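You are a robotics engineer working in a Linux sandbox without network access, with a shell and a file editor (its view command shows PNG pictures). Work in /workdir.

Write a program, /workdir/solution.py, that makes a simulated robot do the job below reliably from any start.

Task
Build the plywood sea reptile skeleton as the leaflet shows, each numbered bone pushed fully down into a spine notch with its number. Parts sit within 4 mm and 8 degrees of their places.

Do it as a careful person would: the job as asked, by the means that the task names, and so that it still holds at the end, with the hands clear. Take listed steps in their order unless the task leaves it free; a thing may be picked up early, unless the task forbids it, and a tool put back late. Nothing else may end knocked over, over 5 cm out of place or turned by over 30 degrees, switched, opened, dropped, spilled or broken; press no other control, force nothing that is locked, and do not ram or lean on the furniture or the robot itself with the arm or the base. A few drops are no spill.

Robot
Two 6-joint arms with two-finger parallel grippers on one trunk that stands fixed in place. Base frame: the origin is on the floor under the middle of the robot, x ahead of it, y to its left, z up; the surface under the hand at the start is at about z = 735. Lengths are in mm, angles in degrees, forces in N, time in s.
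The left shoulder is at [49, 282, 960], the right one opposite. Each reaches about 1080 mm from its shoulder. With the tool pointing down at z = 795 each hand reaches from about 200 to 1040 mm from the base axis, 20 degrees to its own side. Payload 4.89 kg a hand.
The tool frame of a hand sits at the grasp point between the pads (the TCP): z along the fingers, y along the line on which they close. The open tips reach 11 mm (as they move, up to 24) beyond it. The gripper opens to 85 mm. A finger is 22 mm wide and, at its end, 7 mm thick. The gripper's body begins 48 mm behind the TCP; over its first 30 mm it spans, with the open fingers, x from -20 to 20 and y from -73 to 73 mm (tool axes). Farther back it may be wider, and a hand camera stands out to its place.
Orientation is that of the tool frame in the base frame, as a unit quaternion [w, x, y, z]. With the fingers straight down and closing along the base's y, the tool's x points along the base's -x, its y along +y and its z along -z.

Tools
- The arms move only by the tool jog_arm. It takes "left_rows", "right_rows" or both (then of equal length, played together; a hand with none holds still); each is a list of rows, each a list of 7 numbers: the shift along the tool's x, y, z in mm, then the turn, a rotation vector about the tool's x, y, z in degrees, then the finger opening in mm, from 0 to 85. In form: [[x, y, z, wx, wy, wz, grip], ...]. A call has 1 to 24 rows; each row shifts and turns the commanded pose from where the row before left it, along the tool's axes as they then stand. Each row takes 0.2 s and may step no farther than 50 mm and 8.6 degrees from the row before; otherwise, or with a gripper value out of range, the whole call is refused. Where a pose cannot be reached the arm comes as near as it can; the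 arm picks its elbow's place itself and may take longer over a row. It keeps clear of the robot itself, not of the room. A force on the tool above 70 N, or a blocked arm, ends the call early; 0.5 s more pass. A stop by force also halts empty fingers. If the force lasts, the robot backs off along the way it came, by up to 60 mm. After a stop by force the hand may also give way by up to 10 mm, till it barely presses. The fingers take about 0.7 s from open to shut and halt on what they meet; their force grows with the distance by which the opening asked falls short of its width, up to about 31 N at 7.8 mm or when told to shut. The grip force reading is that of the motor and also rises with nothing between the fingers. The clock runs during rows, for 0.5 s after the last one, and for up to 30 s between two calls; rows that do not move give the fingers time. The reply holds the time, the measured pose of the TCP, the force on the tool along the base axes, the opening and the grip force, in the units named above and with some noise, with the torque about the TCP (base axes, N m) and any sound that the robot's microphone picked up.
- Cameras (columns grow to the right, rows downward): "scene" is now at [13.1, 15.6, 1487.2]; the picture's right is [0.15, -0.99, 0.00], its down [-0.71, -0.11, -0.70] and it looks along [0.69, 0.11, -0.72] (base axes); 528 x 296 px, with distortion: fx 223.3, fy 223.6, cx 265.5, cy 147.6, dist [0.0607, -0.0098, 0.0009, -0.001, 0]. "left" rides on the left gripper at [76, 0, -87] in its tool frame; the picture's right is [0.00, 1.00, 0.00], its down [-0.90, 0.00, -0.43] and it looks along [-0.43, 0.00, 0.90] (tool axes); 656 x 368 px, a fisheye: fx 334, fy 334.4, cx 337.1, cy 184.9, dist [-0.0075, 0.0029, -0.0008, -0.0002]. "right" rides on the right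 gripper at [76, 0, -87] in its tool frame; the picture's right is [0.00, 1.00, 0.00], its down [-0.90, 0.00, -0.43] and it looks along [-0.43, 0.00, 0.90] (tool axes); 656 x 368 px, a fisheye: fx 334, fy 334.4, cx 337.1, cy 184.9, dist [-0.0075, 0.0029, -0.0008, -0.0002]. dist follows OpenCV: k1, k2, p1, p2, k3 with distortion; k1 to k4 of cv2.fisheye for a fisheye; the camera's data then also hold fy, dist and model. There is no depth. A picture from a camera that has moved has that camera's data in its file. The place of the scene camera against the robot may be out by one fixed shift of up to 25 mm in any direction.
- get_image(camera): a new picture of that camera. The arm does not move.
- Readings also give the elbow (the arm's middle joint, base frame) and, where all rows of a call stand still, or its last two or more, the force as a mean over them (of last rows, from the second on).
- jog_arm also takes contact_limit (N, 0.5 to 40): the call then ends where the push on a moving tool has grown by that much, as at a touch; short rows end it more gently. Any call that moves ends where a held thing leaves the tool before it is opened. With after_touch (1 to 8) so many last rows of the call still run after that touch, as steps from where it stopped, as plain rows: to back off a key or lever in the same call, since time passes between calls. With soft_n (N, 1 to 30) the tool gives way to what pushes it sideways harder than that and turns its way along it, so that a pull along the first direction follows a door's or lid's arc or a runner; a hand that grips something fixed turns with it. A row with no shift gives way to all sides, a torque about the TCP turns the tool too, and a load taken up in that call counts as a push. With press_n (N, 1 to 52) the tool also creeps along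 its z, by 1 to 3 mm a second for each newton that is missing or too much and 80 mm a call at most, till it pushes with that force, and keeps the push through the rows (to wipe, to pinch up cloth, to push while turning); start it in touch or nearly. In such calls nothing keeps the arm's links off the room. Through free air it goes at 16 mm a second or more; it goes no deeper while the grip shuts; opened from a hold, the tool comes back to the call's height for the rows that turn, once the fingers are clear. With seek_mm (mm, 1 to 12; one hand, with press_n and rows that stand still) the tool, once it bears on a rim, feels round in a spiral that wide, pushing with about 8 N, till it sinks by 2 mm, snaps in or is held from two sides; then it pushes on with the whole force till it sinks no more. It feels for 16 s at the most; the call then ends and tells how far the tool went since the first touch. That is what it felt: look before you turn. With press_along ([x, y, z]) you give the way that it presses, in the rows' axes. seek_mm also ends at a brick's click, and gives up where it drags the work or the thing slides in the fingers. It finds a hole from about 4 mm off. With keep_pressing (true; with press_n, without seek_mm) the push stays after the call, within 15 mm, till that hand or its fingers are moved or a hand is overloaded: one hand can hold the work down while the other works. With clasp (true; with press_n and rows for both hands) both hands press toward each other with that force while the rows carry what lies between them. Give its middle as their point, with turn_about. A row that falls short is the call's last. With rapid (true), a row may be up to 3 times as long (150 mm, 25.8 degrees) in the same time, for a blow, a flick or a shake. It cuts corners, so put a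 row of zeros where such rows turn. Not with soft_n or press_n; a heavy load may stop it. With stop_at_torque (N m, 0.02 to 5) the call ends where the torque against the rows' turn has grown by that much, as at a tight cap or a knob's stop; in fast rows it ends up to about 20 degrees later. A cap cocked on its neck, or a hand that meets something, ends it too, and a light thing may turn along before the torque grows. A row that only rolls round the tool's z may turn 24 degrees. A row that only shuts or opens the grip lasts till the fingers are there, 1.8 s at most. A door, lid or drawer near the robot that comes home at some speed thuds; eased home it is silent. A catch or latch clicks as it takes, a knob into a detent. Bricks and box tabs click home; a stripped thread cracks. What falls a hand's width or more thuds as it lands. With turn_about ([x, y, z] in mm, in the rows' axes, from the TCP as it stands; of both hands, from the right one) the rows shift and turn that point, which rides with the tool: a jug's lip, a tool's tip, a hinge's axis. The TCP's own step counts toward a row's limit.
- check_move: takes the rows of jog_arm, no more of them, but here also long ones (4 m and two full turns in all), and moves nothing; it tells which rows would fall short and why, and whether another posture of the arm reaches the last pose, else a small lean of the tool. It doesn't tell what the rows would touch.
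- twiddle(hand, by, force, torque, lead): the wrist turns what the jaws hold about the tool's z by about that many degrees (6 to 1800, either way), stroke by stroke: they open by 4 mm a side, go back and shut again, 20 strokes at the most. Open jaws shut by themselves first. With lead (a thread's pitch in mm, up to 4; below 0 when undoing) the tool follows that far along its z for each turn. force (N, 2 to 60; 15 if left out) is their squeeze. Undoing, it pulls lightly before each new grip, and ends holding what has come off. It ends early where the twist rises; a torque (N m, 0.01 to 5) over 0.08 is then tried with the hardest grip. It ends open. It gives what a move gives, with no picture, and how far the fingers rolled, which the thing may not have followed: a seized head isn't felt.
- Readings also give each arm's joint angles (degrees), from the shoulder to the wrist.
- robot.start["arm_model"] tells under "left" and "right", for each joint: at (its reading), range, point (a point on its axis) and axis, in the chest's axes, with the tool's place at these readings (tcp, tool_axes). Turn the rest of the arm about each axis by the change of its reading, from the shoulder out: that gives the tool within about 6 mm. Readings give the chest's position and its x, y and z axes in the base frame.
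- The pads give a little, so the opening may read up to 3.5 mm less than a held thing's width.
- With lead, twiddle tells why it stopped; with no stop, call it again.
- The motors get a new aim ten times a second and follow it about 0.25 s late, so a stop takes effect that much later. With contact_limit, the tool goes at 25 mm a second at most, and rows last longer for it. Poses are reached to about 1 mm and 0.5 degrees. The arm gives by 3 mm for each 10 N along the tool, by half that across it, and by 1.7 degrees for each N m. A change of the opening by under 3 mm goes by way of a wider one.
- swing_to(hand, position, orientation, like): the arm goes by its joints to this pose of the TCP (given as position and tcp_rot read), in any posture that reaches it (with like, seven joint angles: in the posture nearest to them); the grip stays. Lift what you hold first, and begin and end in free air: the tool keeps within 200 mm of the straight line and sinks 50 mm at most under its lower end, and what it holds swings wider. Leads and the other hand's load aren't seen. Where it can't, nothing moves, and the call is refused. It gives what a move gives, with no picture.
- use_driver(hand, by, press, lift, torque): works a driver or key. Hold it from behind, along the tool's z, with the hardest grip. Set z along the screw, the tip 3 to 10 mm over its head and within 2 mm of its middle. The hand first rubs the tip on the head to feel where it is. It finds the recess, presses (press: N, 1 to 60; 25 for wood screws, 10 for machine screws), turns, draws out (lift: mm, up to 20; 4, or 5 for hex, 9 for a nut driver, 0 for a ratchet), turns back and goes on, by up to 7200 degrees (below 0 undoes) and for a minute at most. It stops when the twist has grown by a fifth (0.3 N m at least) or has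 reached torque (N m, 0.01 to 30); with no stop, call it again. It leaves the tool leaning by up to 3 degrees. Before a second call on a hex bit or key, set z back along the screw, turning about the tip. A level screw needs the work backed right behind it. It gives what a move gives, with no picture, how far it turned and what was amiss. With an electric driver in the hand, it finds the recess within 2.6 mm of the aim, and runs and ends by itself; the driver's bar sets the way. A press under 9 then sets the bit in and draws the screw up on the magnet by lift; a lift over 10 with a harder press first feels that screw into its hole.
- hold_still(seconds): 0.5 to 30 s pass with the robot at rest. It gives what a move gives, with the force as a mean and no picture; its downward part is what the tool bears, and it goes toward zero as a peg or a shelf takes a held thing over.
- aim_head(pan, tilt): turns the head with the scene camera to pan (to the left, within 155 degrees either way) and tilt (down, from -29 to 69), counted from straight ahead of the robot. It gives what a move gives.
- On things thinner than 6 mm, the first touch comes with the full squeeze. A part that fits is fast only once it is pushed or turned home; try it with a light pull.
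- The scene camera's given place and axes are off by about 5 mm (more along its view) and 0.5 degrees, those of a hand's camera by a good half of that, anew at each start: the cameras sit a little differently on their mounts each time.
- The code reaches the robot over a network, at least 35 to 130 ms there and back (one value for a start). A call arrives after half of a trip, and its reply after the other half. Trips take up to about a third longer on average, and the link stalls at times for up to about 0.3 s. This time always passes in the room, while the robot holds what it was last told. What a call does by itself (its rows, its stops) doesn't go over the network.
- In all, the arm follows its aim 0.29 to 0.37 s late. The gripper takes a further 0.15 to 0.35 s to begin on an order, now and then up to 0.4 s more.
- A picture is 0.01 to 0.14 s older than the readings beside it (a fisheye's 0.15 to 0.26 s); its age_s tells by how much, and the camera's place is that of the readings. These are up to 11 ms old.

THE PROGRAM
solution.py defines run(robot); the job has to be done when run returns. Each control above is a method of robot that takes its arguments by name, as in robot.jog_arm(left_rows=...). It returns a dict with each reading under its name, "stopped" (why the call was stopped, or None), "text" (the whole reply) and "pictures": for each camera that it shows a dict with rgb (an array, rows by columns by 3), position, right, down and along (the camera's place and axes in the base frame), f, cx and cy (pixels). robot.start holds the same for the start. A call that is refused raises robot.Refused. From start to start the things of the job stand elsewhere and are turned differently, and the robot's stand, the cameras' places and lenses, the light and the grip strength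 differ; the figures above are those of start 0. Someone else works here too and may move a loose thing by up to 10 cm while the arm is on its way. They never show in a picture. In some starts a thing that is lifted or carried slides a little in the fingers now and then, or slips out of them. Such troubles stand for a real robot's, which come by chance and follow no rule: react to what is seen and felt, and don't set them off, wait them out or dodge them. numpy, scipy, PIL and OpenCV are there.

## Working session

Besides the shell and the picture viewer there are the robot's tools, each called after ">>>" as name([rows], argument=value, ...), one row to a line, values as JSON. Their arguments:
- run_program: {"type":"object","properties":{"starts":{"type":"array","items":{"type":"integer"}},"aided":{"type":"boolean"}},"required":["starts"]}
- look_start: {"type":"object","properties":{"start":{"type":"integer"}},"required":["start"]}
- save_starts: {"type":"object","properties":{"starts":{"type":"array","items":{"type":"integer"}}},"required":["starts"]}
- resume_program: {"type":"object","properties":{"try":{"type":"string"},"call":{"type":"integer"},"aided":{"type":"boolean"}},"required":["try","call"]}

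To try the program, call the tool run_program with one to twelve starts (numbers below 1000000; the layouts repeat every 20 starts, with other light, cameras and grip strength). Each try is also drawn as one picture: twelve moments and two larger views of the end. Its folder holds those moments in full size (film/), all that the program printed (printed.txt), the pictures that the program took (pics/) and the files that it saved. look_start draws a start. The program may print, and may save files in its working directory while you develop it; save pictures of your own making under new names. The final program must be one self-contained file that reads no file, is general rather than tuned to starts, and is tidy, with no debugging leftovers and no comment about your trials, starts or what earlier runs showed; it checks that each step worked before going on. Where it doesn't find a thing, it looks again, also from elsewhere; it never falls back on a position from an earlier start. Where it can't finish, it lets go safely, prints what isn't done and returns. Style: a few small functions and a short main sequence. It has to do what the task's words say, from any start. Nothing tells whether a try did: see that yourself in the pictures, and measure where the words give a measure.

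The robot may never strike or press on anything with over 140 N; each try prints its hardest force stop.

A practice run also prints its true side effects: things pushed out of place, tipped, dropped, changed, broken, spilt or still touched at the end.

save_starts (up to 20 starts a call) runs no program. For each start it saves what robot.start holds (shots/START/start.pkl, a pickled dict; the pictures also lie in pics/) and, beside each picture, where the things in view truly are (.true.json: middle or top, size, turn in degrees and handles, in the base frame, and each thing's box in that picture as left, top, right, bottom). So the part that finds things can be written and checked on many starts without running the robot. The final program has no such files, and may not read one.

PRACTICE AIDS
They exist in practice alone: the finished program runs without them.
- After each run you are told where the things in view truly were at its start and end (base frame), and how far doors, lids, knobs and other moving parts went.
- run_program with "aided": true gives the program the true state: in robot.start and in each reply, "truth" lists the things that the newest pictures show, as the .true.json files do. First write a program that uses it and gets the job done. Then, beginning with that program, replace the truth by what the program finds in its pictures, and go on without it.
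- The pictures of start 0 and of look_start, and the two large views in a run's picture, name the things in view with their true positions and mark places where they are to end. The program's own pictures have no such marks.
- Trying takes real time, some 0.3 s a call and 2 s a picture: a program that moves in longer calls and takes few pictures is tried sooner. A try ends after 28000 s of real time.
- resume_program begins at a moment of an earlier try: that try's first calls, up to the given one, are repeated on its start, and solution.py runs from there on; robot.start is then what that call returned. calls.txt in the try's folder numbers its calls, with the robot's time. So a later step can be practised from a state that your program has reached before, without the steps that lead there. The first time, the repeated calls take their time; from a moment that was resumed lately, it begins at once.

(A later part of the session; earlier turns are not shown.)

View /workdir/v/scenes0.png

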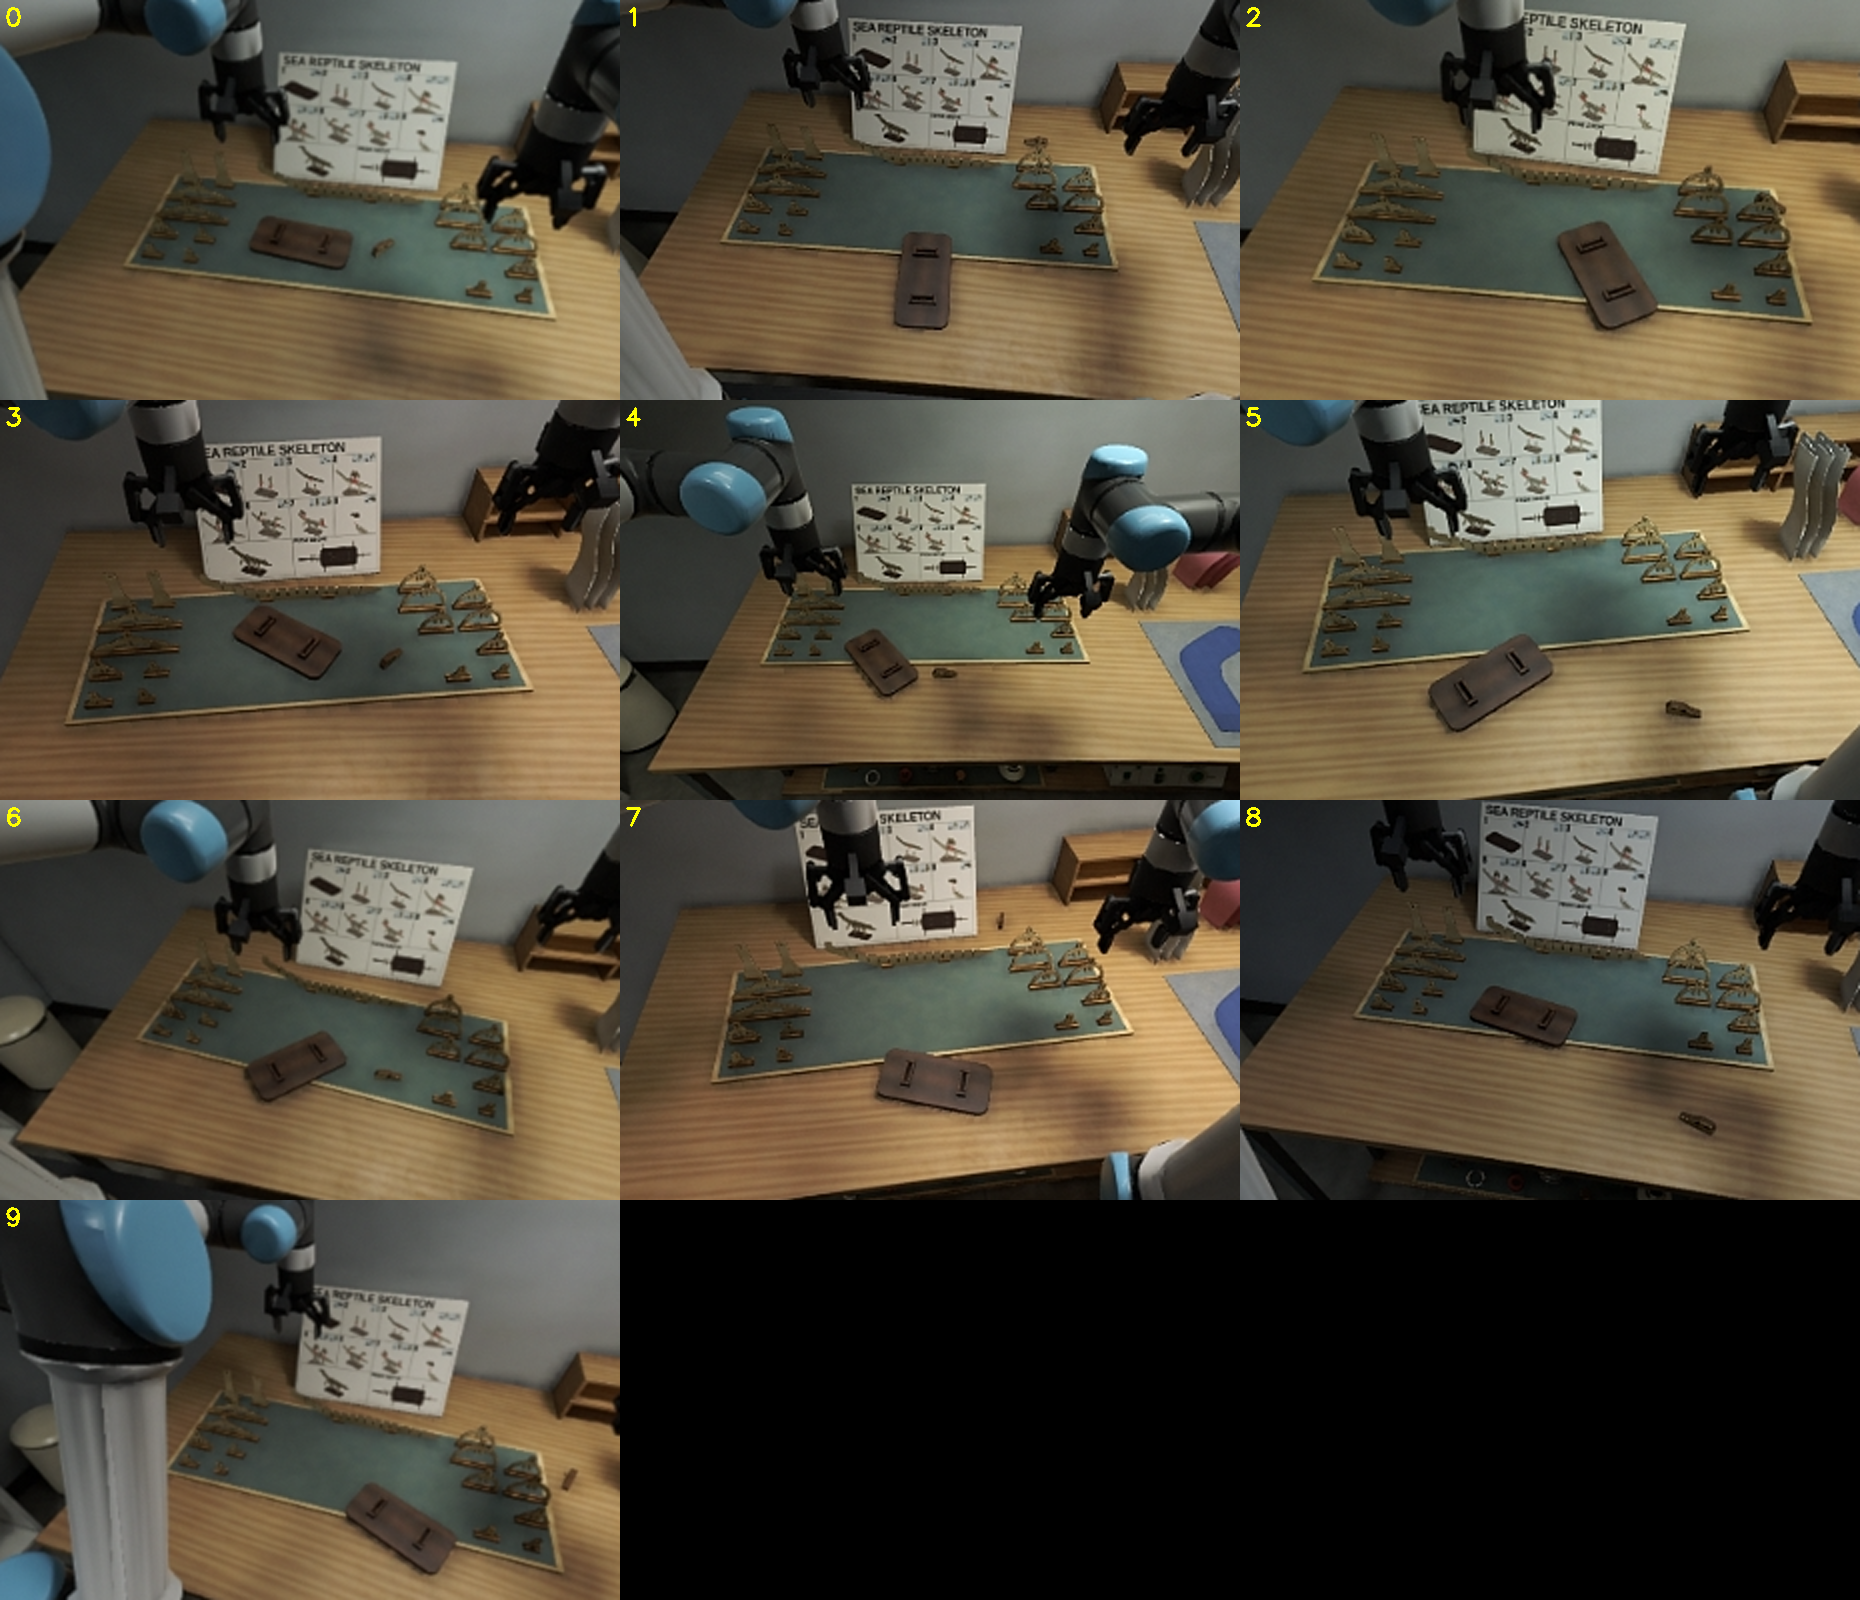

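View /workdir/v/scenes1.png

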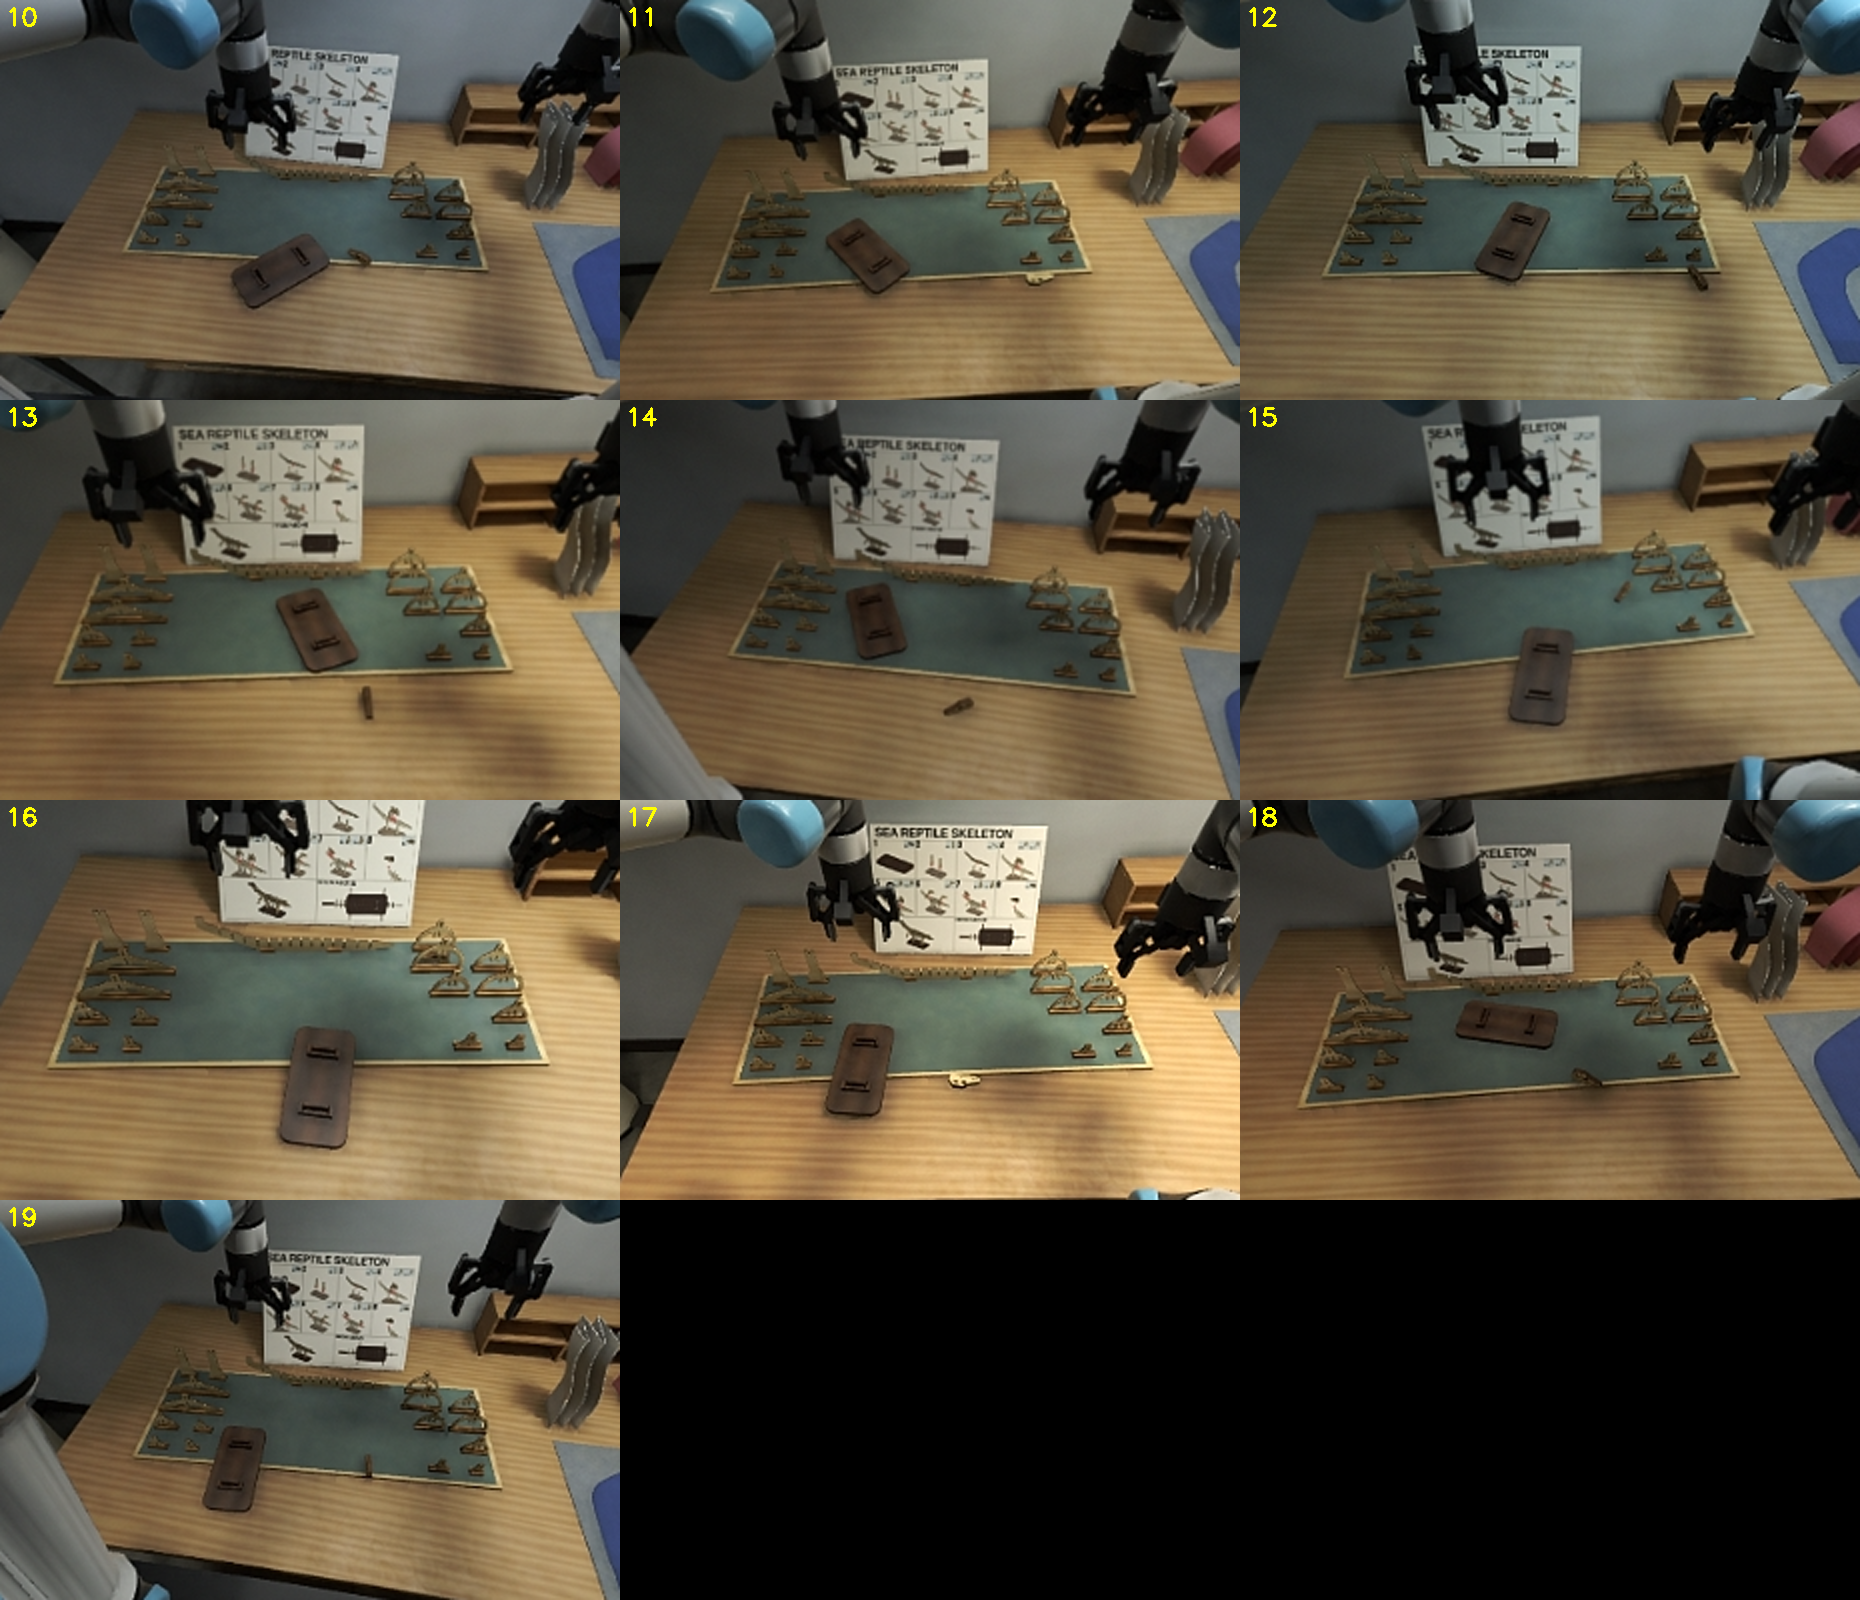

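View /workdir/runs/002_start1/pics/000_left.png

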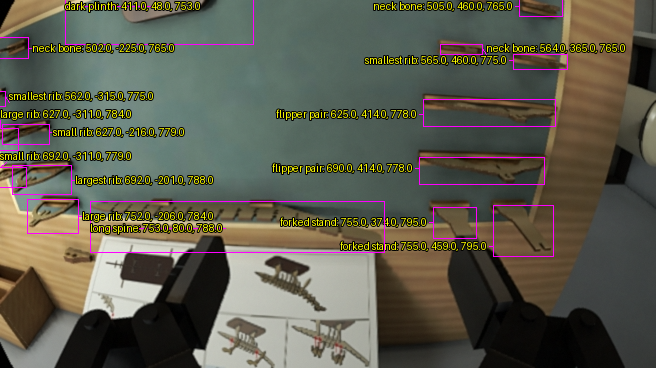

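```bash
cd /workdir; mkdir -p dev; cat > dev/lib0.py <<'EOF'
import numpy as np, cv2, time, pickle
from scipy.spatial.transform import Rotation as Rot
DOWN = np.array([[-1.,0,0],[0,1,0],[0,0,-1]])
def rz(a): return Rot.from_euler('z',a,degrees=True).as_matrix()
def ry(a): return Rot.from_euler('y',a,degrees=True).as_matrix()
def rx(a): return Rot.from_euler('x',a,degrees=True).as_matrix()
def quat(q): return Rot.from_quat([q[1],q[2],q[3],q[0]]).as_matrix()
class Arm:
    def __init__(s,robot,side):
        s.robot,s.side=robot,side
        s.read(robot.start); s.grip=85. if s.width>80 else 0.
        s.cp,s.cR=s.p.copy(),s.R.copy()
    def read(s,r):
        s.r=r; k=s.side
        s.p=np.array(r[k+'_position'],float); s.R=quat(r[k+'_tcp_rot']); s.F=np.array(r[k+'_force'],float); s.width=r[k+'_width']; s.T=np.array(r[k+'_wrist_torque']); s.J=r[k+'_joint angles']
    def rows(s,p,R,grip,step,turn):
        rv=Rot.from_matrix(s.cR.T@R).as_rotvec(degrees=True)
        n=max(1,int(np.ceil(max(np.linalg.norm(p-s.cp)/step,np.linalg.norm(rv)/turn))))
        out=[];Rk=s.cR
        for i in range(n):
            out.append([*(Rk.T@(p-s.cp)/n),*(rv/n),grip]); Rk=Rk@Rot.from_rotvec(rv/n,degrees=True).as_matrix()
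        return [[float(v) for v in r] for r in out]
    def go(s,p=None,R=None,grip=None,step=40,turn=8,still=0,**kw):
        p=s.cp if p is None else np.array(p,float); R=s.cR if R is None else R
        if grip is not None: s.grip=grip
        rows=s.rows(p,R,s.grip,step,turn)+[[0,0,0,0,0,0,s.grip]]*still
        for i in range(0,len(rows),24):
            r=s.robot.jog_arm(**{s.side+'_rows':rows[i:i+24]},**kw); s.read(r)
            if r['stopped']:
                s.cp,s.cR=s.p.copy(),s.R.copy(); return r
        s.cp,s.cR=p.copy(),R.copy()
        return r
    def pic(s,name=None):
        r=s.robot.get_image(camera=s.side); s.read(r); P=r['pictures'][s.side]
        if name: pickle.dump(dict(P,tcp=s.p,tR=s.R,truth=r.get('truth'),width=s.width),open(name+'.pkl','wb'))
        return P
    def show(s,t=''):
        print(t,'p',s.p.round(2),'cmd',s.cp.round(2),'rot err',Rot.from_matrix(s.cR.T@s.R).as_rotvec(degrees=True).round(2),'F',s.F,'T',s.T,'w',s.width,'stop',s.r['stopped'],'t',s.r['time'])
EOF
cat > dev/e1.py <<'EOF'
def run(robot):
    L=Arm(robot,'left'); Rr=Arm(robot,'right')
    print(robot.start.get('truth'))
    t=time.time()
    r=L.go([600,60,1000],ry(-35)@DOWN); L.show('a'); print(time.time()-t, list(r.keys()), list(r['pictures'].keys())); print(r['text'])
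    t=time.time();L.pic('lf0'); print(time.time()-t)
    for i,(x,y,z,a) in enumerate([(790,140,960,-45),(790,40,960,-45),(790,-60,960,-45),(780,140,890,-45),(780,40,890,-45),(780,-60,890,-45)]):
        L.go([x,y,z],ry(a)@DOWN); L.show(i); L.pic(f'lf{i+1}')
EOF
cat dev/lib0.py dev/e1.py > solution.py
```

```text
(no output)
```

>>> run_program(starts=[16], aided=true)

```text
start 16: the program crashed; ended at 2 s after 2 calls; force stops 0; side effects: none; picture: runs/003_start16/film.png
truly, at the start (base frame, mm): dark plinth middle [411.0, -12.0, 754.0], turned -5.0 degrees; forked stand middle [720.0, 335.0, 795.0], turned -87.0 degrees; forked stand middle [715.0, 420.0, 795.0], turned -87.0 degrees; long spine middle [735.0, 41.0, 788.0], turned -87.0 degrees; neck bone middle [501.0, -277.0, 765.0], turned -87.0 degrees; neck bone middle [466.0, 407.0, 765.0], turned -87.0 degrees; neck bone middle [531.0, 315.0, 765.0], turned -87.0 degrees; flipper pair middle [653.0, 372.0, 778.0], turned -87.0 degrees; flipper pair middle [588.0, 368.0, 778.0], turned -87.0 degrees; smallest rib middle [565.0, -364.0, 775.0], turned -87.0 degrees; smallest rib middle [526.0, 410.0, 775.0], turned -87.0 degrees; small rib middle [625.0, -261.0, 779.0], turned -87.0 degrees; small rib middle [695.0, -352.0, 779.0], turned -87.0 degrees; large rib middle [630.0, -355.0, 784.0], turned -87.0 degrees; large rib middle [749.0, -244.0, 784.0], turned -87.0 degrees; largest rib middle [689.0, -242.0, 788.0], turned -87.0 degrees
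truly, at the end (base frame, mm): dark plinth middle [411.0, -12.0, 754.0], turned -5.0 degrees; forked stand middle [720.0, 335.0, 795.0], turned -87.0 degrees; forked stand middle [715.0, 420.0, 795.0], turned -87.0 degrees; long spine middle [735.0, 41.0, 788.0], turned -87.0 degrees; neck bone middle [501.0, -277.0, 765.0], turned -87.0 degrees; neck bone middle [466.0, 407.0, 765.0], turned -87.0 degrees; neck bone middle [531.0, 315.0, 765.0], turned -87.0 degrees; flipper pair middle [653.0, 372.0, 778.0], turned -87.0 degrees; flipper pair middle [588.0, 368.0, 778.0], turned -87.0 degrees; smallest rib middle [565.0, -364.0, 775.0], turned -87.0 degrees; smallest rib middle [526.0, 410.0, 775.0], turned -87.0 degrees; small rib middle [625.0, -261.0, 779.0], turned -87.0 degrees; small rib middle [695.0, -352.0, 779.0], turned -87.0 degrees; large rib middle [630.0, -355.0, 784.0], turned -87.0 degrees; large rib middle [749.0, -244.0, 784.0], turned -87.0 degrees; largest rib middle [689.0, -242.0, 788.0], turned -87.0 degrees
op_z': [744.0, 824.0]}, {'name': 'large rib', 'centre': [749.0, -244.0, 784.0], 'size': [88.0, 4.0, 80.0], 'yaw': -87.0, 'tilt': 0, 'foot_top_z': [744.0, 824.0]}, {'name': 'largest rib', 'centre': [689.0, -242.0, 788.0], 'size': [102.0, 4.0, 89.0], 'yaw': -87.0, 'tilt': 0, 'foot_top_z': [744.0, 833.0]}]
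a p [ 599.2   61.1 1000.7] cmd [ 600.   60. 1000.] rot err [ 0.22  0.2  -0.07] F [0.5 0.  0.1] T [ 0.02  0.04 -0.02] w 85.1 stop None t 1.7
1.786543846130371 ['stopped', 'text', 'time', 'left_position', 'left_tcp_rot', 'left_force', 'left_wrist_torque', 'left_width', 'left_gripper_force', 'left_joint angles', 'left_elbow', 'right_position', 'right_tcp_rot', 'right_force', 'right_wrist_torque', 'right_width', 'right_gripper_force', 'right_joint angles', 'right_elbow', "left joints allow a turn about the tool's z of", 'chest position', 'chest axes', 'head pan, tilt', 'truth', 'pictures'] []
time: 1.7
left_position: [599.2, 61.1, 1000.7]
left_tcp_rot: [0.299, 0.0, 0.954, -0.002]
left_force: [0.5, 0.0, 0.1]
left_wrist_torque: [0.02, 0.04, -0.02]
left_width: 85.1
left_gripper_force: 0.0
left_joint angles: [27.3, 15.5, 0.0, 109.2, 156.4, 104.9, 23.0]
left_elbow: [154.6, 364.4, 1369.6]
right_position: [520.4, -300.7, 1083.0]
right_tcp_rot: [0.0, 0.0, 1.0, 0.0]
right_force: [-1.1, 1.1, 0.1]
right_wrist_torque: [0.02, 0.02, -0.02]
right_width: 85.6
right_gripper_force: 0.0
right_joint angles: [-1.8, -4.2, 0.0, 102.8, 98.6, 90.0, -1.8]
right_elbow: [28.0, -411.4, 1382.9]
left joints allow a turn about the tool's z of: [190.0, -150.0]
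chest position: [0.0, -0.1, 960.1]
chest axes: [[1.0, 0.0, 0.0], [0.0, 1.0, 0.0], [0.0, 0.0, 1.0]]
head pan, tilt: [2.0, 54.7]
Traceback (most recent call last):
  File "solution.py", line 44, in run
    t=time.time();L.pic('lf0'); print(time.time()-t)
                  ~~~~~^^^^^^^
  File "solution.py", line 34, in pic
    r=s.robot.get_image(camera=s.side); s.read(r); P=r['pictures'][s.side]
                                        ~~~~~~^^^
  File "solution.py", line 15, in read
    s.p=np.array(r[k+'_position'],float); s.R=quat(r[k+'_tcp_rot']); s.F=np.array(r[k+'_force'],float); s.width=r[k+'_width']; s.T=np.array(r[k+'_wrist_torque']); s.J=r[k+'_joint angles']
                 ~^^^^^^^^^^^^^^^
KeyError: 'left_position'
```

```bash
cd /workdir; sed -i "s/r=s.robot.get_image(camera=s.side); s.read(r); P=/r=s.robot.get_image(camera=s.side); P=/" dev/lib0.py; sed -i "/print(robot.start.get/d; s/; print(r\['text'\])//" dev/e1.py; cat >> dev/e1.py <<'EOF'
    r=robot.get_image(camera='left'); print(list(r.keys()), r['text'])
EOF
cat dev/lib0.py dev/e1.py > solution.py
```

```text
(no output)
```

>>> run_program(starts=[16])

```text
start 16: the program ran to its end; ended at 11 s after 15 calls; force stops 0; side effects: none; picture: runs/004_start16/film.png
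truly, at the start (base frame, mm): dark plinth middle [411.0, -12.0, 754.0], turned -5.0 degrees; forked stand middle [720.0, 335.0, 795.0], turned -87.0 degrees; forked stand middle [715.0, 420.0, 795.0], turned -87.0 degrees; long spine middle [735.0, 41.0, 788.0], turned -87.0 degrees; neck bone middle [501.0, -277.0, 765.0], turned -87.0 degrees; neck bone middle [466.0, 407.0, 765.0], turned -87.0 degrees; neck bone middle [531.0, 315.0, 765.0], turned -87.0 degrees; flipper pair middle [653.0, 372.0, 778.0], turned -87.0 degrees; flipper pair middle [588.0, 368.0, 778.0], turned -87.0 degrees; smallest rib middle [565.0, -364.0, 775.0], turned -87.0 degrees; smallest rib middle [526.0, 410.0, 775.0], turned -87.0 degrees; small rib middle [625.0, -261.0, 779.0], turned -87.0 degrees; small rib middle [695.0, -352.0, 779.0], turned -87.0 degrees; large rib middle [630.0, -355.0, 784.0], turned -87.0 degrees; large rib middle [749.0, -244.0, 784.0], turned -87.0 degrees; largest rib middle [689.0, -242.0, 788.0], turned -87.0 degrees
truly, at the end (base frame, mm): dark plinth middle [411.0, -12.0, 754.0], turned -5.0 degrees; long spine middle [735.0, 41.0, 788.0], turned -87.0 degrees; neck bone middle [501.0, -277.0, 765.0], turned -87.0 degrees; neck bone middle [466.0, 407.0, 765.0], turned -87.0 degrees; neck bone middle [531.0, 315.0, 765.0], turned -87.0 degrees; smallest rib middle [565.0, -364.0, 775.0], turned -87.0 degrees; smallest rib middle [526.0, 410.0, 775.0], turned -87.0 degrees; small rib middle [625.0, -261.0, 779.0], turned -87.0 degrees; small rib middle [695.0, -352.0, 779.0], turned -87.0 degrees; large rib middle [630.0, -355.0, 784.0], turned -87.0 degrees; large rib middle [749.0, -244.0, 784.0], turned -87.0 degrees; largest rib middle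 [689.0, -242.0, 788.0], turned -87.0 degrees; tail bone middle [505.0, -362.0, 764.0], turned -87.0 degrees; tail bone middle [470.0, 322.0, 764.0], turned -87.0 degrees; reptile skull middle [718.0, -240.0, 757.0], turned -97.0 degrees; skeleton leaflet middle [918.0, 8.0, 868.0], turned -89.0 degrees
a p [ 599.3   60.2 1000.2] cmd [ 600.   60. 1000.] rot err [-0.07  0.2   0.14] F [0.5 0.1 0.1] T [ 0.02  0.04 -0.02] w 85.1 stop None t 1.7
1.8899390697479248 ['stopped', 'text', 'time', 'left_position', 'left_tcp_rot', 'left_force', 'left_wrist_torque', 'left_width', 'left_gripper_force', 'left_joint angles', 'left_elbow', 'right_position', 'right_tcp_rot', 'right_force', 'right_wrist_torque', 'right_width', 'right_gripper_force', 'right_joint angles', 'right_elbow', "left joints allow a turn about the tool's z of", 'chest position', 'chest axes', 'head pan, tilt', 'pictures'] []
2.3809683322906494
0 p [789.1 138.6 958.9] cmd [790. 140. 960.] rot err [ 0.02  0.08 -0.26] F [-1.2  0.4  0.9] T [0.01 0.02 0.01] w 85.1 stop None t 3.8
1 p [787.7  38.7 957.7] cmd [790.  40. 960.] rot err [-0.09  0.08 -0.21] F [-0.1 -0.5  0.7] T [ 0.01 -0.02  0.02] w 85.1 stop None t 5.1
2 p [789.2 -60.4 960.5] cmd [790. -60. 960.] rot err [-0.09  0.08 -0.21] F [-0.5 -0.2 -0.5] T [ 0.   -0.03 -0.01] w 85.1 stop None t 6.5
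3 p [780.1 139.1 891.2] cmd [780. 140. 890.] rot err [ 0.21 -0.13 -0.09] F [-0.1 -0.1 -1.1] T [-0.02 -0.01  0.01] w 85.1 stop None t 8.4
4 p [779.1  38.7 888.1] cmd [780.  40. 890.] rot err [-0.09 -0.03 -0.21] F [ 0.3 -0.1  0.3] T [ 0.03 -0.01  0.03] w 85.1 stop None t 9.7
5 p [779.3 -60.4 888.6] cmd [780. -60. 890.] rot err [-0.04 -0.03 -0.11] F [0.1 0.6 0.1] T [-0.04 -0.04  0.02] w 85.1 stop None t 11.0
['stopped', 'text', 'taken', 'pictures'] taken
```

```bash
cd /workdir; ls runs/004_start16 runs/004_start16/*/ | head -60; cat runs/004_start16/calls.txt | cut -c1-200 | head -5; cat > dev/cam.py <<'EOF'
import numpy as np, cv2, pickle
def project(P,X):
    X=np.asarray(X,float); d=X-np.asarray(P['position'])
    x=d@np.asarray(P['right']); y=d@np.asarray(P['down']); z=d@np.asarray(P['along'])
    k=P['dist']
    if P['model']=='fisheye':
        r=np.hypot(x,y)+1e-12; th=np.arctan2(r,z); t2=th*th
        s=th*(1+t2*(k[0]+t2*(k[1]+t2*(k[2]+t2*k[3]))))/r
        u,v=x*s,y*s
    else:
        a,b=x/z,y/z; r2=a*a+b*b; s=1+r2*(k[0]+r2*(k[1]+r2*k[4]))
        u=a*s+2*k[2]*a*b+k[3]*(r2+2*a*a); v=b*s+k[2]*(r2+2*b*b)+2*k[3]*a*b
    return np.stack([P['f']*u+P['cx'],P['fy']*v+P['cy']],-1)
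def rays(P,uv):
    uv=np.asarray(uv,float); sh=uv.shape[:-1]
    K=np.array([[P['f'],0,P['cx']],[0,P['fy'],P['cy']],[0,0,1]])
    if P['model']=='fisheye': n=cv2.fisheye.undistortPoints(uv.reshape(-1,1,2),K,np.array(P['dist'],float))
    else: n=cv2.undistortPoints(uv.reshape(-1,1,2),K,np.array(P['dist'],float))
    n=n.reshape(-1,2); d=n[:,:1]*np.asarray(P['right'])+n[:,1:]*np.asarray(P['down'])+np.asarray(P['along'])
    return (d/np.linalg.norm(d,axis=1,keepdims=True)).reshape(*sh,3)
def rectify(P,o,a,b,ar,br,res,interp=cv2.INTER_CUBIC):
    """image of plane o + u*a + v*b; columns u, rows v"""
    u=np.arange(ar[0],ar[1],res); v=np.arange(br[0],br[1],res)
    X=np.asarray(o,float)+u[None,:,None]*np.asarray(a,float)+v[:,None,None]*np.asarray(b,float)
    m=project(P,X).astype(np.float32)
    return cv2.remap(P['rgb'],m[...,0],m[...,1],interp)
def load(f): return pickle.load(open(f,'rb'))
def save(f,im): cv2.imwrite(f,np.ascontiguousarray(im[...,::-1]) if im.ndim==3 else im)
EOF
python3 -c "
import sys; sys.path.insert(0,'dev')
from cam import *
ims=[load(f'runs/004_start16/lf{i}.pkl')['rgb'][::-1,::-1] for i in range(7)]
ims.append(ims[0]*0)
save('v/a.png',np.vstack([np.hstack(ims[i*2:i*2+2]) for i in range(4)]))
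"
```

```text
runs/004_start16:
calls.txt
film
film.png
lf0.pkl
lf1.pkl
lf2.pkl
lf3.pkl
lf4.pkl
lf5.pkl
lf6.pkl
pics
printed.txt
solution.py

runs/004_start16/film/:
00_0s.png
01_0s.png
02_5s.png
03_5s.png
04_5s.png
05_5s.png
06_11s.png
07_11s.png
08_11s.png
09_11s.png
10_11s.png
11_11s.png

runs/004_start16/pics/:
000_left.json
000_left.png
000_right.json
000_right.png
000_scene.json
000_scene.png
002_left.json
002_left.png
004_left.json
004_left.png
007_left.json
007_left.png
009_left.json
009_left.png
011_left.json
011_left.png
013_left.json
013_left.png
016_left.json
016_left.png
017_left.json
017_left.png
1 1.7 s jog_arm
2 1.7 s get_image
3 3.8 s jog_arm
4 3.9 s get_image
5 5.1 s jog_arm
```

View /workdir/v/a.png

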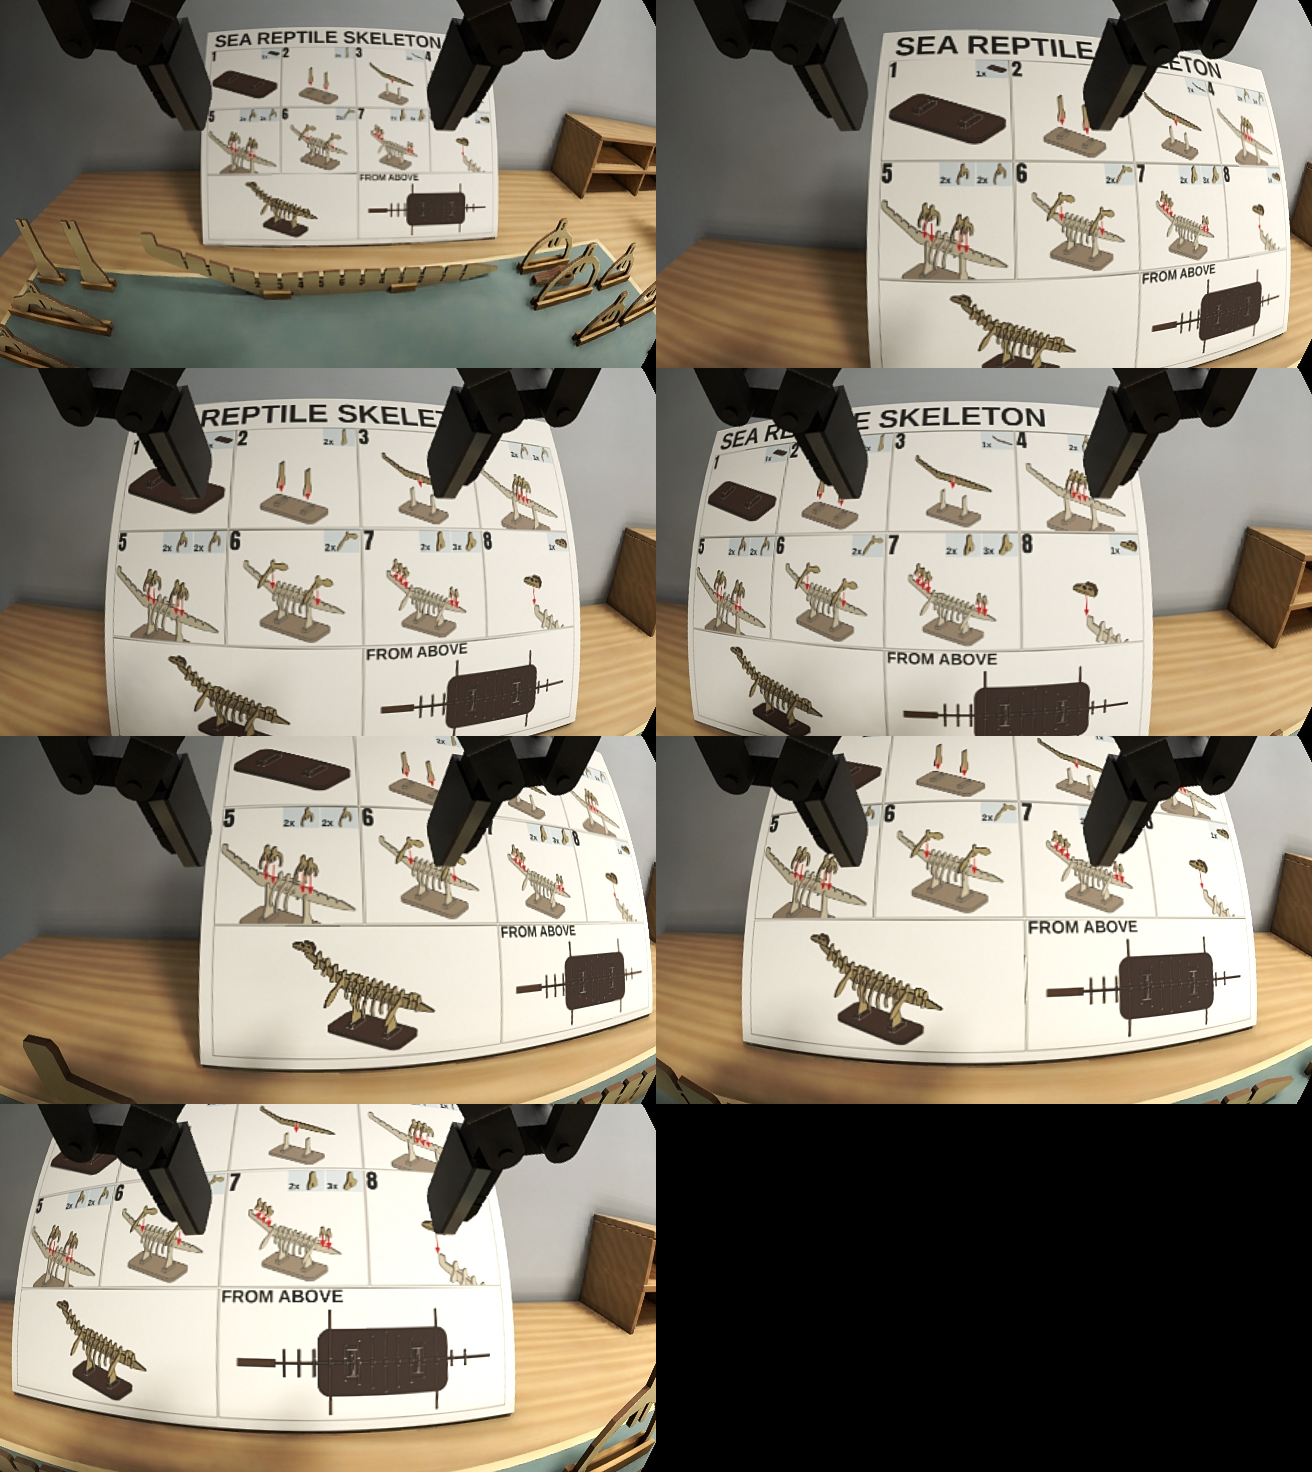

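```bash
cd /workdir; cat > dev/e2.py <<'EOF'
def run(robot):
    L=Arm(robot,'left'); Rr=Arm(robot,'right')
    def campose(c,pitch,yaw=0):
        R=rz(yaw)@ry(-pitch)@DOWN
        return np.array(c)-R@np.array([76,0,-87.]),R
    for i,y in enumerate([220,150,80,10,-60,-130]):
        L.go(*campose([620,y,885],35)); L.pic(f'sp{i}')
    L.go([560,100,960],DOWN)
    for i,(x,y,z,p) in enumerate([(610,378,910,35),(530,372,900,25),(480,372,890,25),(430,360,880,15),(370,360,870,15)]):
        L.go(*campose([x,y,z+40],p)); L.go(*campose([x,y,z],p)); L.pic(f'l{i}'); L.show(i); L.go(*campose([x,y,z+40],p))
    L.go([411,-12,900],DOWN); L.pic('pl0')
    L.go([411+50,-12,830],DOWN); L.pic('pl1')
    L.go([411-50,-12,830],DOWN); L.pic('pl2')
    L.go(*campose([411+50,-12,900],-25)); L.pic('pl3')
    L.go([411,-12,900],rz(90)@DOWN); L.pic('pl4')
    L.go([411,-12,820],rz(90)@DOWN); L.pic('pl5')
    L.go([450,300,1000],DOWN)
    for i,(x,y,z,p) in enumerate([(400,-320,870,15),(460,-340,880,20),(510,-300,900,25),(580,-300,905,25),(630,-250,910,25),(690,-240,980,-15)]):
        Rr.go(*campose([x,y,z+40],p)); Rr.go(*campose([x,y,z],p)); Rr.pic(f'r{i}'); Rr.show(i); Rr.go(*campose([x,y,z+40],p))
    print(robot.get_image(camera='right').get('truth'))
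EOF
cat dev/lib0.py dev/e2.py > solution.py
```

```text
(no output)
```

>>> run_program(starts=[16], aided=true)

```text
start 16: the program ran to its end; ended at 61 s after 71 calls; force stops 0; side effects: none; picture: runs/005_start16/film.png
truly, at the start (base frame, mm): dark plinth middle [411.0, -12.0, 754.0], turned -5.0 degrees; forked stand middle [720.0, 335.0, 795.0], turned -87.0 degrees; forked stand middle [715.0, 420.0, 795.0], turned -87.0 degrees; long spine middle [735.0, 41.0, 788.0], turned -87.0 degrees; neck bone middle [501.0, -277.0, 765.0], turned -87.0 degrees; neck bone middle [466.0, 407.0, 765.0], turned -87.0 degrees; neck bone middle [531.0, 315.0, 765.0], turned -87.0 degrees; flipper pair middle [653.0, 372.0, 778.0], turned -87.0 degrees; flipper pair middle [588.0, 368.0, 778.0], turned -87.0 degrees; smallest rib middle [565.0, -364.0, 775.0], turned -87.0 degrees; smallest rib middle [526.0, 410.0, 775.0], turned -87.0 degrees; small rib middle [625.0, -261.0, 779.0], turned -87.0 degrees; small rib middle [695.0, -352.0, 779.0], turned -87.0 degrees; large rib middle [630.0, -355.0, 784.0], turned -87.0 degrees; large rib middle [749.0, -244.0, 784.0], turned -87.0 degrees; largest rib middle [689.0, -242.0, 788.0], turned -87.0 degrees
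truly, at the end (base frame, mm): dark plinth middle [411.0, -12.0, 754.0], turned -5.0 degrees; forked stand middle [720.0, 335.0, 795.0], turned -87.0 degrees; forked stand middle [715.0, 420.0, 795.0], turned -87.0 degrees; long spine middle [735.0, 41.0, 788.0], turned -87.0 degrees; neck bone middle [501.0, -277.0, 765.0], turned -87.0 degrees; neck bone middle [466.0, 407.0, 765.0], turned -87.0 degrees; neck bone middle [531.0, 315.0, 765.0], turned -87.0 degrees; flipper pair middle [653.0, 372.0, 778.0], turned -87.0 degrees; flipper pair middle [588.0, 368.0, 778.0], turned -87.0 degrees; smallest rib middle [565.0, -364.0, 775.0], turned -87.0 degrees; smallest rib middle [526.0, 410.0, 775.0], turned -87.0 degrees; small rib middle [625.0, -261.0, 779.0], turned -87.0 degrees; small rib middle [695.0, -352.0, 779.0], turned -87.0 degrees; large rib middle [630.0, -355.0, 784.0], turned -87.0 degrees; large rib middle [749.0, -244.0, 784.0], turned -87.0 degrees; largest rib middle [689.0, -242.0, 788.0], turned -87.0 degrees
0.    863.27] rot err [-0.02  0.04 -0.11] F [ 0.4 -0.6 -0.5] T [-0.01 -0.01  0.02] w 85.6 stop None t 56.4
5 p [ 739.6 -240.1  873.6] cmd [ 740.89 -240.    876.29] rot err [0.   0.06 0.  ] F [ 0.  -0.4  0.8] T [-0.01 -0.03  0.03] w 85.6 stop None t 60.1
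[{'name': 'dark plinth', 'centre': [411.0, -12.0, 754.0], 'size': [220.0, 110.0, 25.0], 'yaw': -5.0, 'tilt': 3, 'foot_top_z': [735.0, 773.0]}, {'name': 'forked stand', 'centre': [720.0, 335.0, 795.0], 'size': [40.0, 4.0, 103.0], 'yaw': -87.0, 'tilt': 0, 'foot_top_z': [744.0, 847.0]}, {'name': 'forked stand', 'centre': [715.0, 420.0, 795.0], 'size': [40.0, 4.0, 103.0], 'yaw': -87.0, 'tilt': 0, 'foot_top_z': [744.0, 847.0]}, {'name': 'long spine', 'centre': [735.0, 41.0, 788.0], 'size': [402.0, 4.0, 89.0], 'yaw': -87.0, 'tilt': 0, 'foot_top_z': [744.0, 833.0]}, {'name': 'neck bone', 'centre': [501.0, -277.0, 765.0], 'size': [46.0, 4.0, 43.0], 'yaw': -87.0, 'tilt': 0, 'foot_top_z': [744.0, 787.0]}, {'name': 'neck bone', 'centre': [466.0, 407.0, 765.0], 'size': [46.0, 4.0, 43.0], 'yaw': -87.0, 'tilt': 0, 'foot_top_z': [744.0, 787.0]}, {'name': 'neck bone', 'centre': [531.0, 315.0, 765.0], 'size': [46.0, 4.0, 43.0], 'yaw': -87.0, 'tilt': 0, 'foot_top_z': [744.0, 787.0]}, {'name': 'flipper pair', 'centre': [653.0, 372.0, 778.0], 'size': [172.0, 4.0, 68.0], 'yaw': -87.0, 'tilt': 0, 'foot_top_z': [744.0, 812.0]}, {'name': 'flipper pair', 'centre': [588.0, 368.0, 778.0], 'size': [172.0, 4.0, 68.0], 'yaw': -87.0, 'tilt': 0, 'foot_top_z': [744.0, 812.0]}, {'name': 'smallest rib', 'centre': [565.0, -364.0, 775.0], 'size': [60.0, 4.0, 62.0], 'yaw': -87.0, 'tilt': 0, 'foot_top_z': [744.0, 806.0]}, {'name': 'smallest rib', 'centre': [526.0, 410.0, 775.0], 'size': [60.0, 4.0, 62.0], 'yaw': -87.0, 'tilt': 0, 'foot_top_z': [744.0, 806.0]}, {'name': 'small rib', 'centre': [625.0, -261.0, 779.0], 'size': [74.0, 4.0, 71.0], 'yaw': -87.0, 'tilt': 0, 'foot_top_z': [744.0, 815.0]}, {'name': 'small rib', 'centre': [695.0, -352.0, 779.0], 'size': [74.0, 4.0, 71.0], 'yaw': -87.0, 'tilt': 0, 'foot_top_z':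 [744.0, 815.0]}, {'name': 'large rib', 'centre': [630.0, -355.0, 784.0], 'size': [88.0, 4.0, 80.0], 'yaw': -87.0, 'tilt': 0, 'foot_top_z': [744.0, 824.0]}, {'name': 'large rib', 'centre': [749.0, -244.0, 784.0], 'size': [88.0, 4.0, 80.0], 'yaw': -87.0, 'tilt': 0, 'foot_top_z': [744.0, 824.0]}, {'name': 'largest rib', 'centre': [689.0, -242.0, 788.0], 'size': [102.0, 4.0, 89.0], 'yaw': -87.0, 'tilt': 0, 'foot_top_z': [744.0, 833.0]}]
```

```bash
cd /workdir; python3 -c "
import sys; sys.path.insert(0,'dev')
from cam import *
D='runs/005_start16/'
def sheet(names,out):
    ims=[load(D+n+'.pkl')['rgb'][::-1,::-1] for n in names]
    if len(ims)%2: ims.append(ims[0]*0)
    save(out,np.vstack([np.hstack(ims[i*2:i*2+2]) for i in range(len(ims)//2)]))
sheet(['sp0','sp1','sp3','sp5','l0','l1','l2','l4'],'v/a.png')
sheet(['pl0','pl1','pl3','pl5','r0','r2','r4','r5'],'v/b.png')
"
```

```text
(no output)
```

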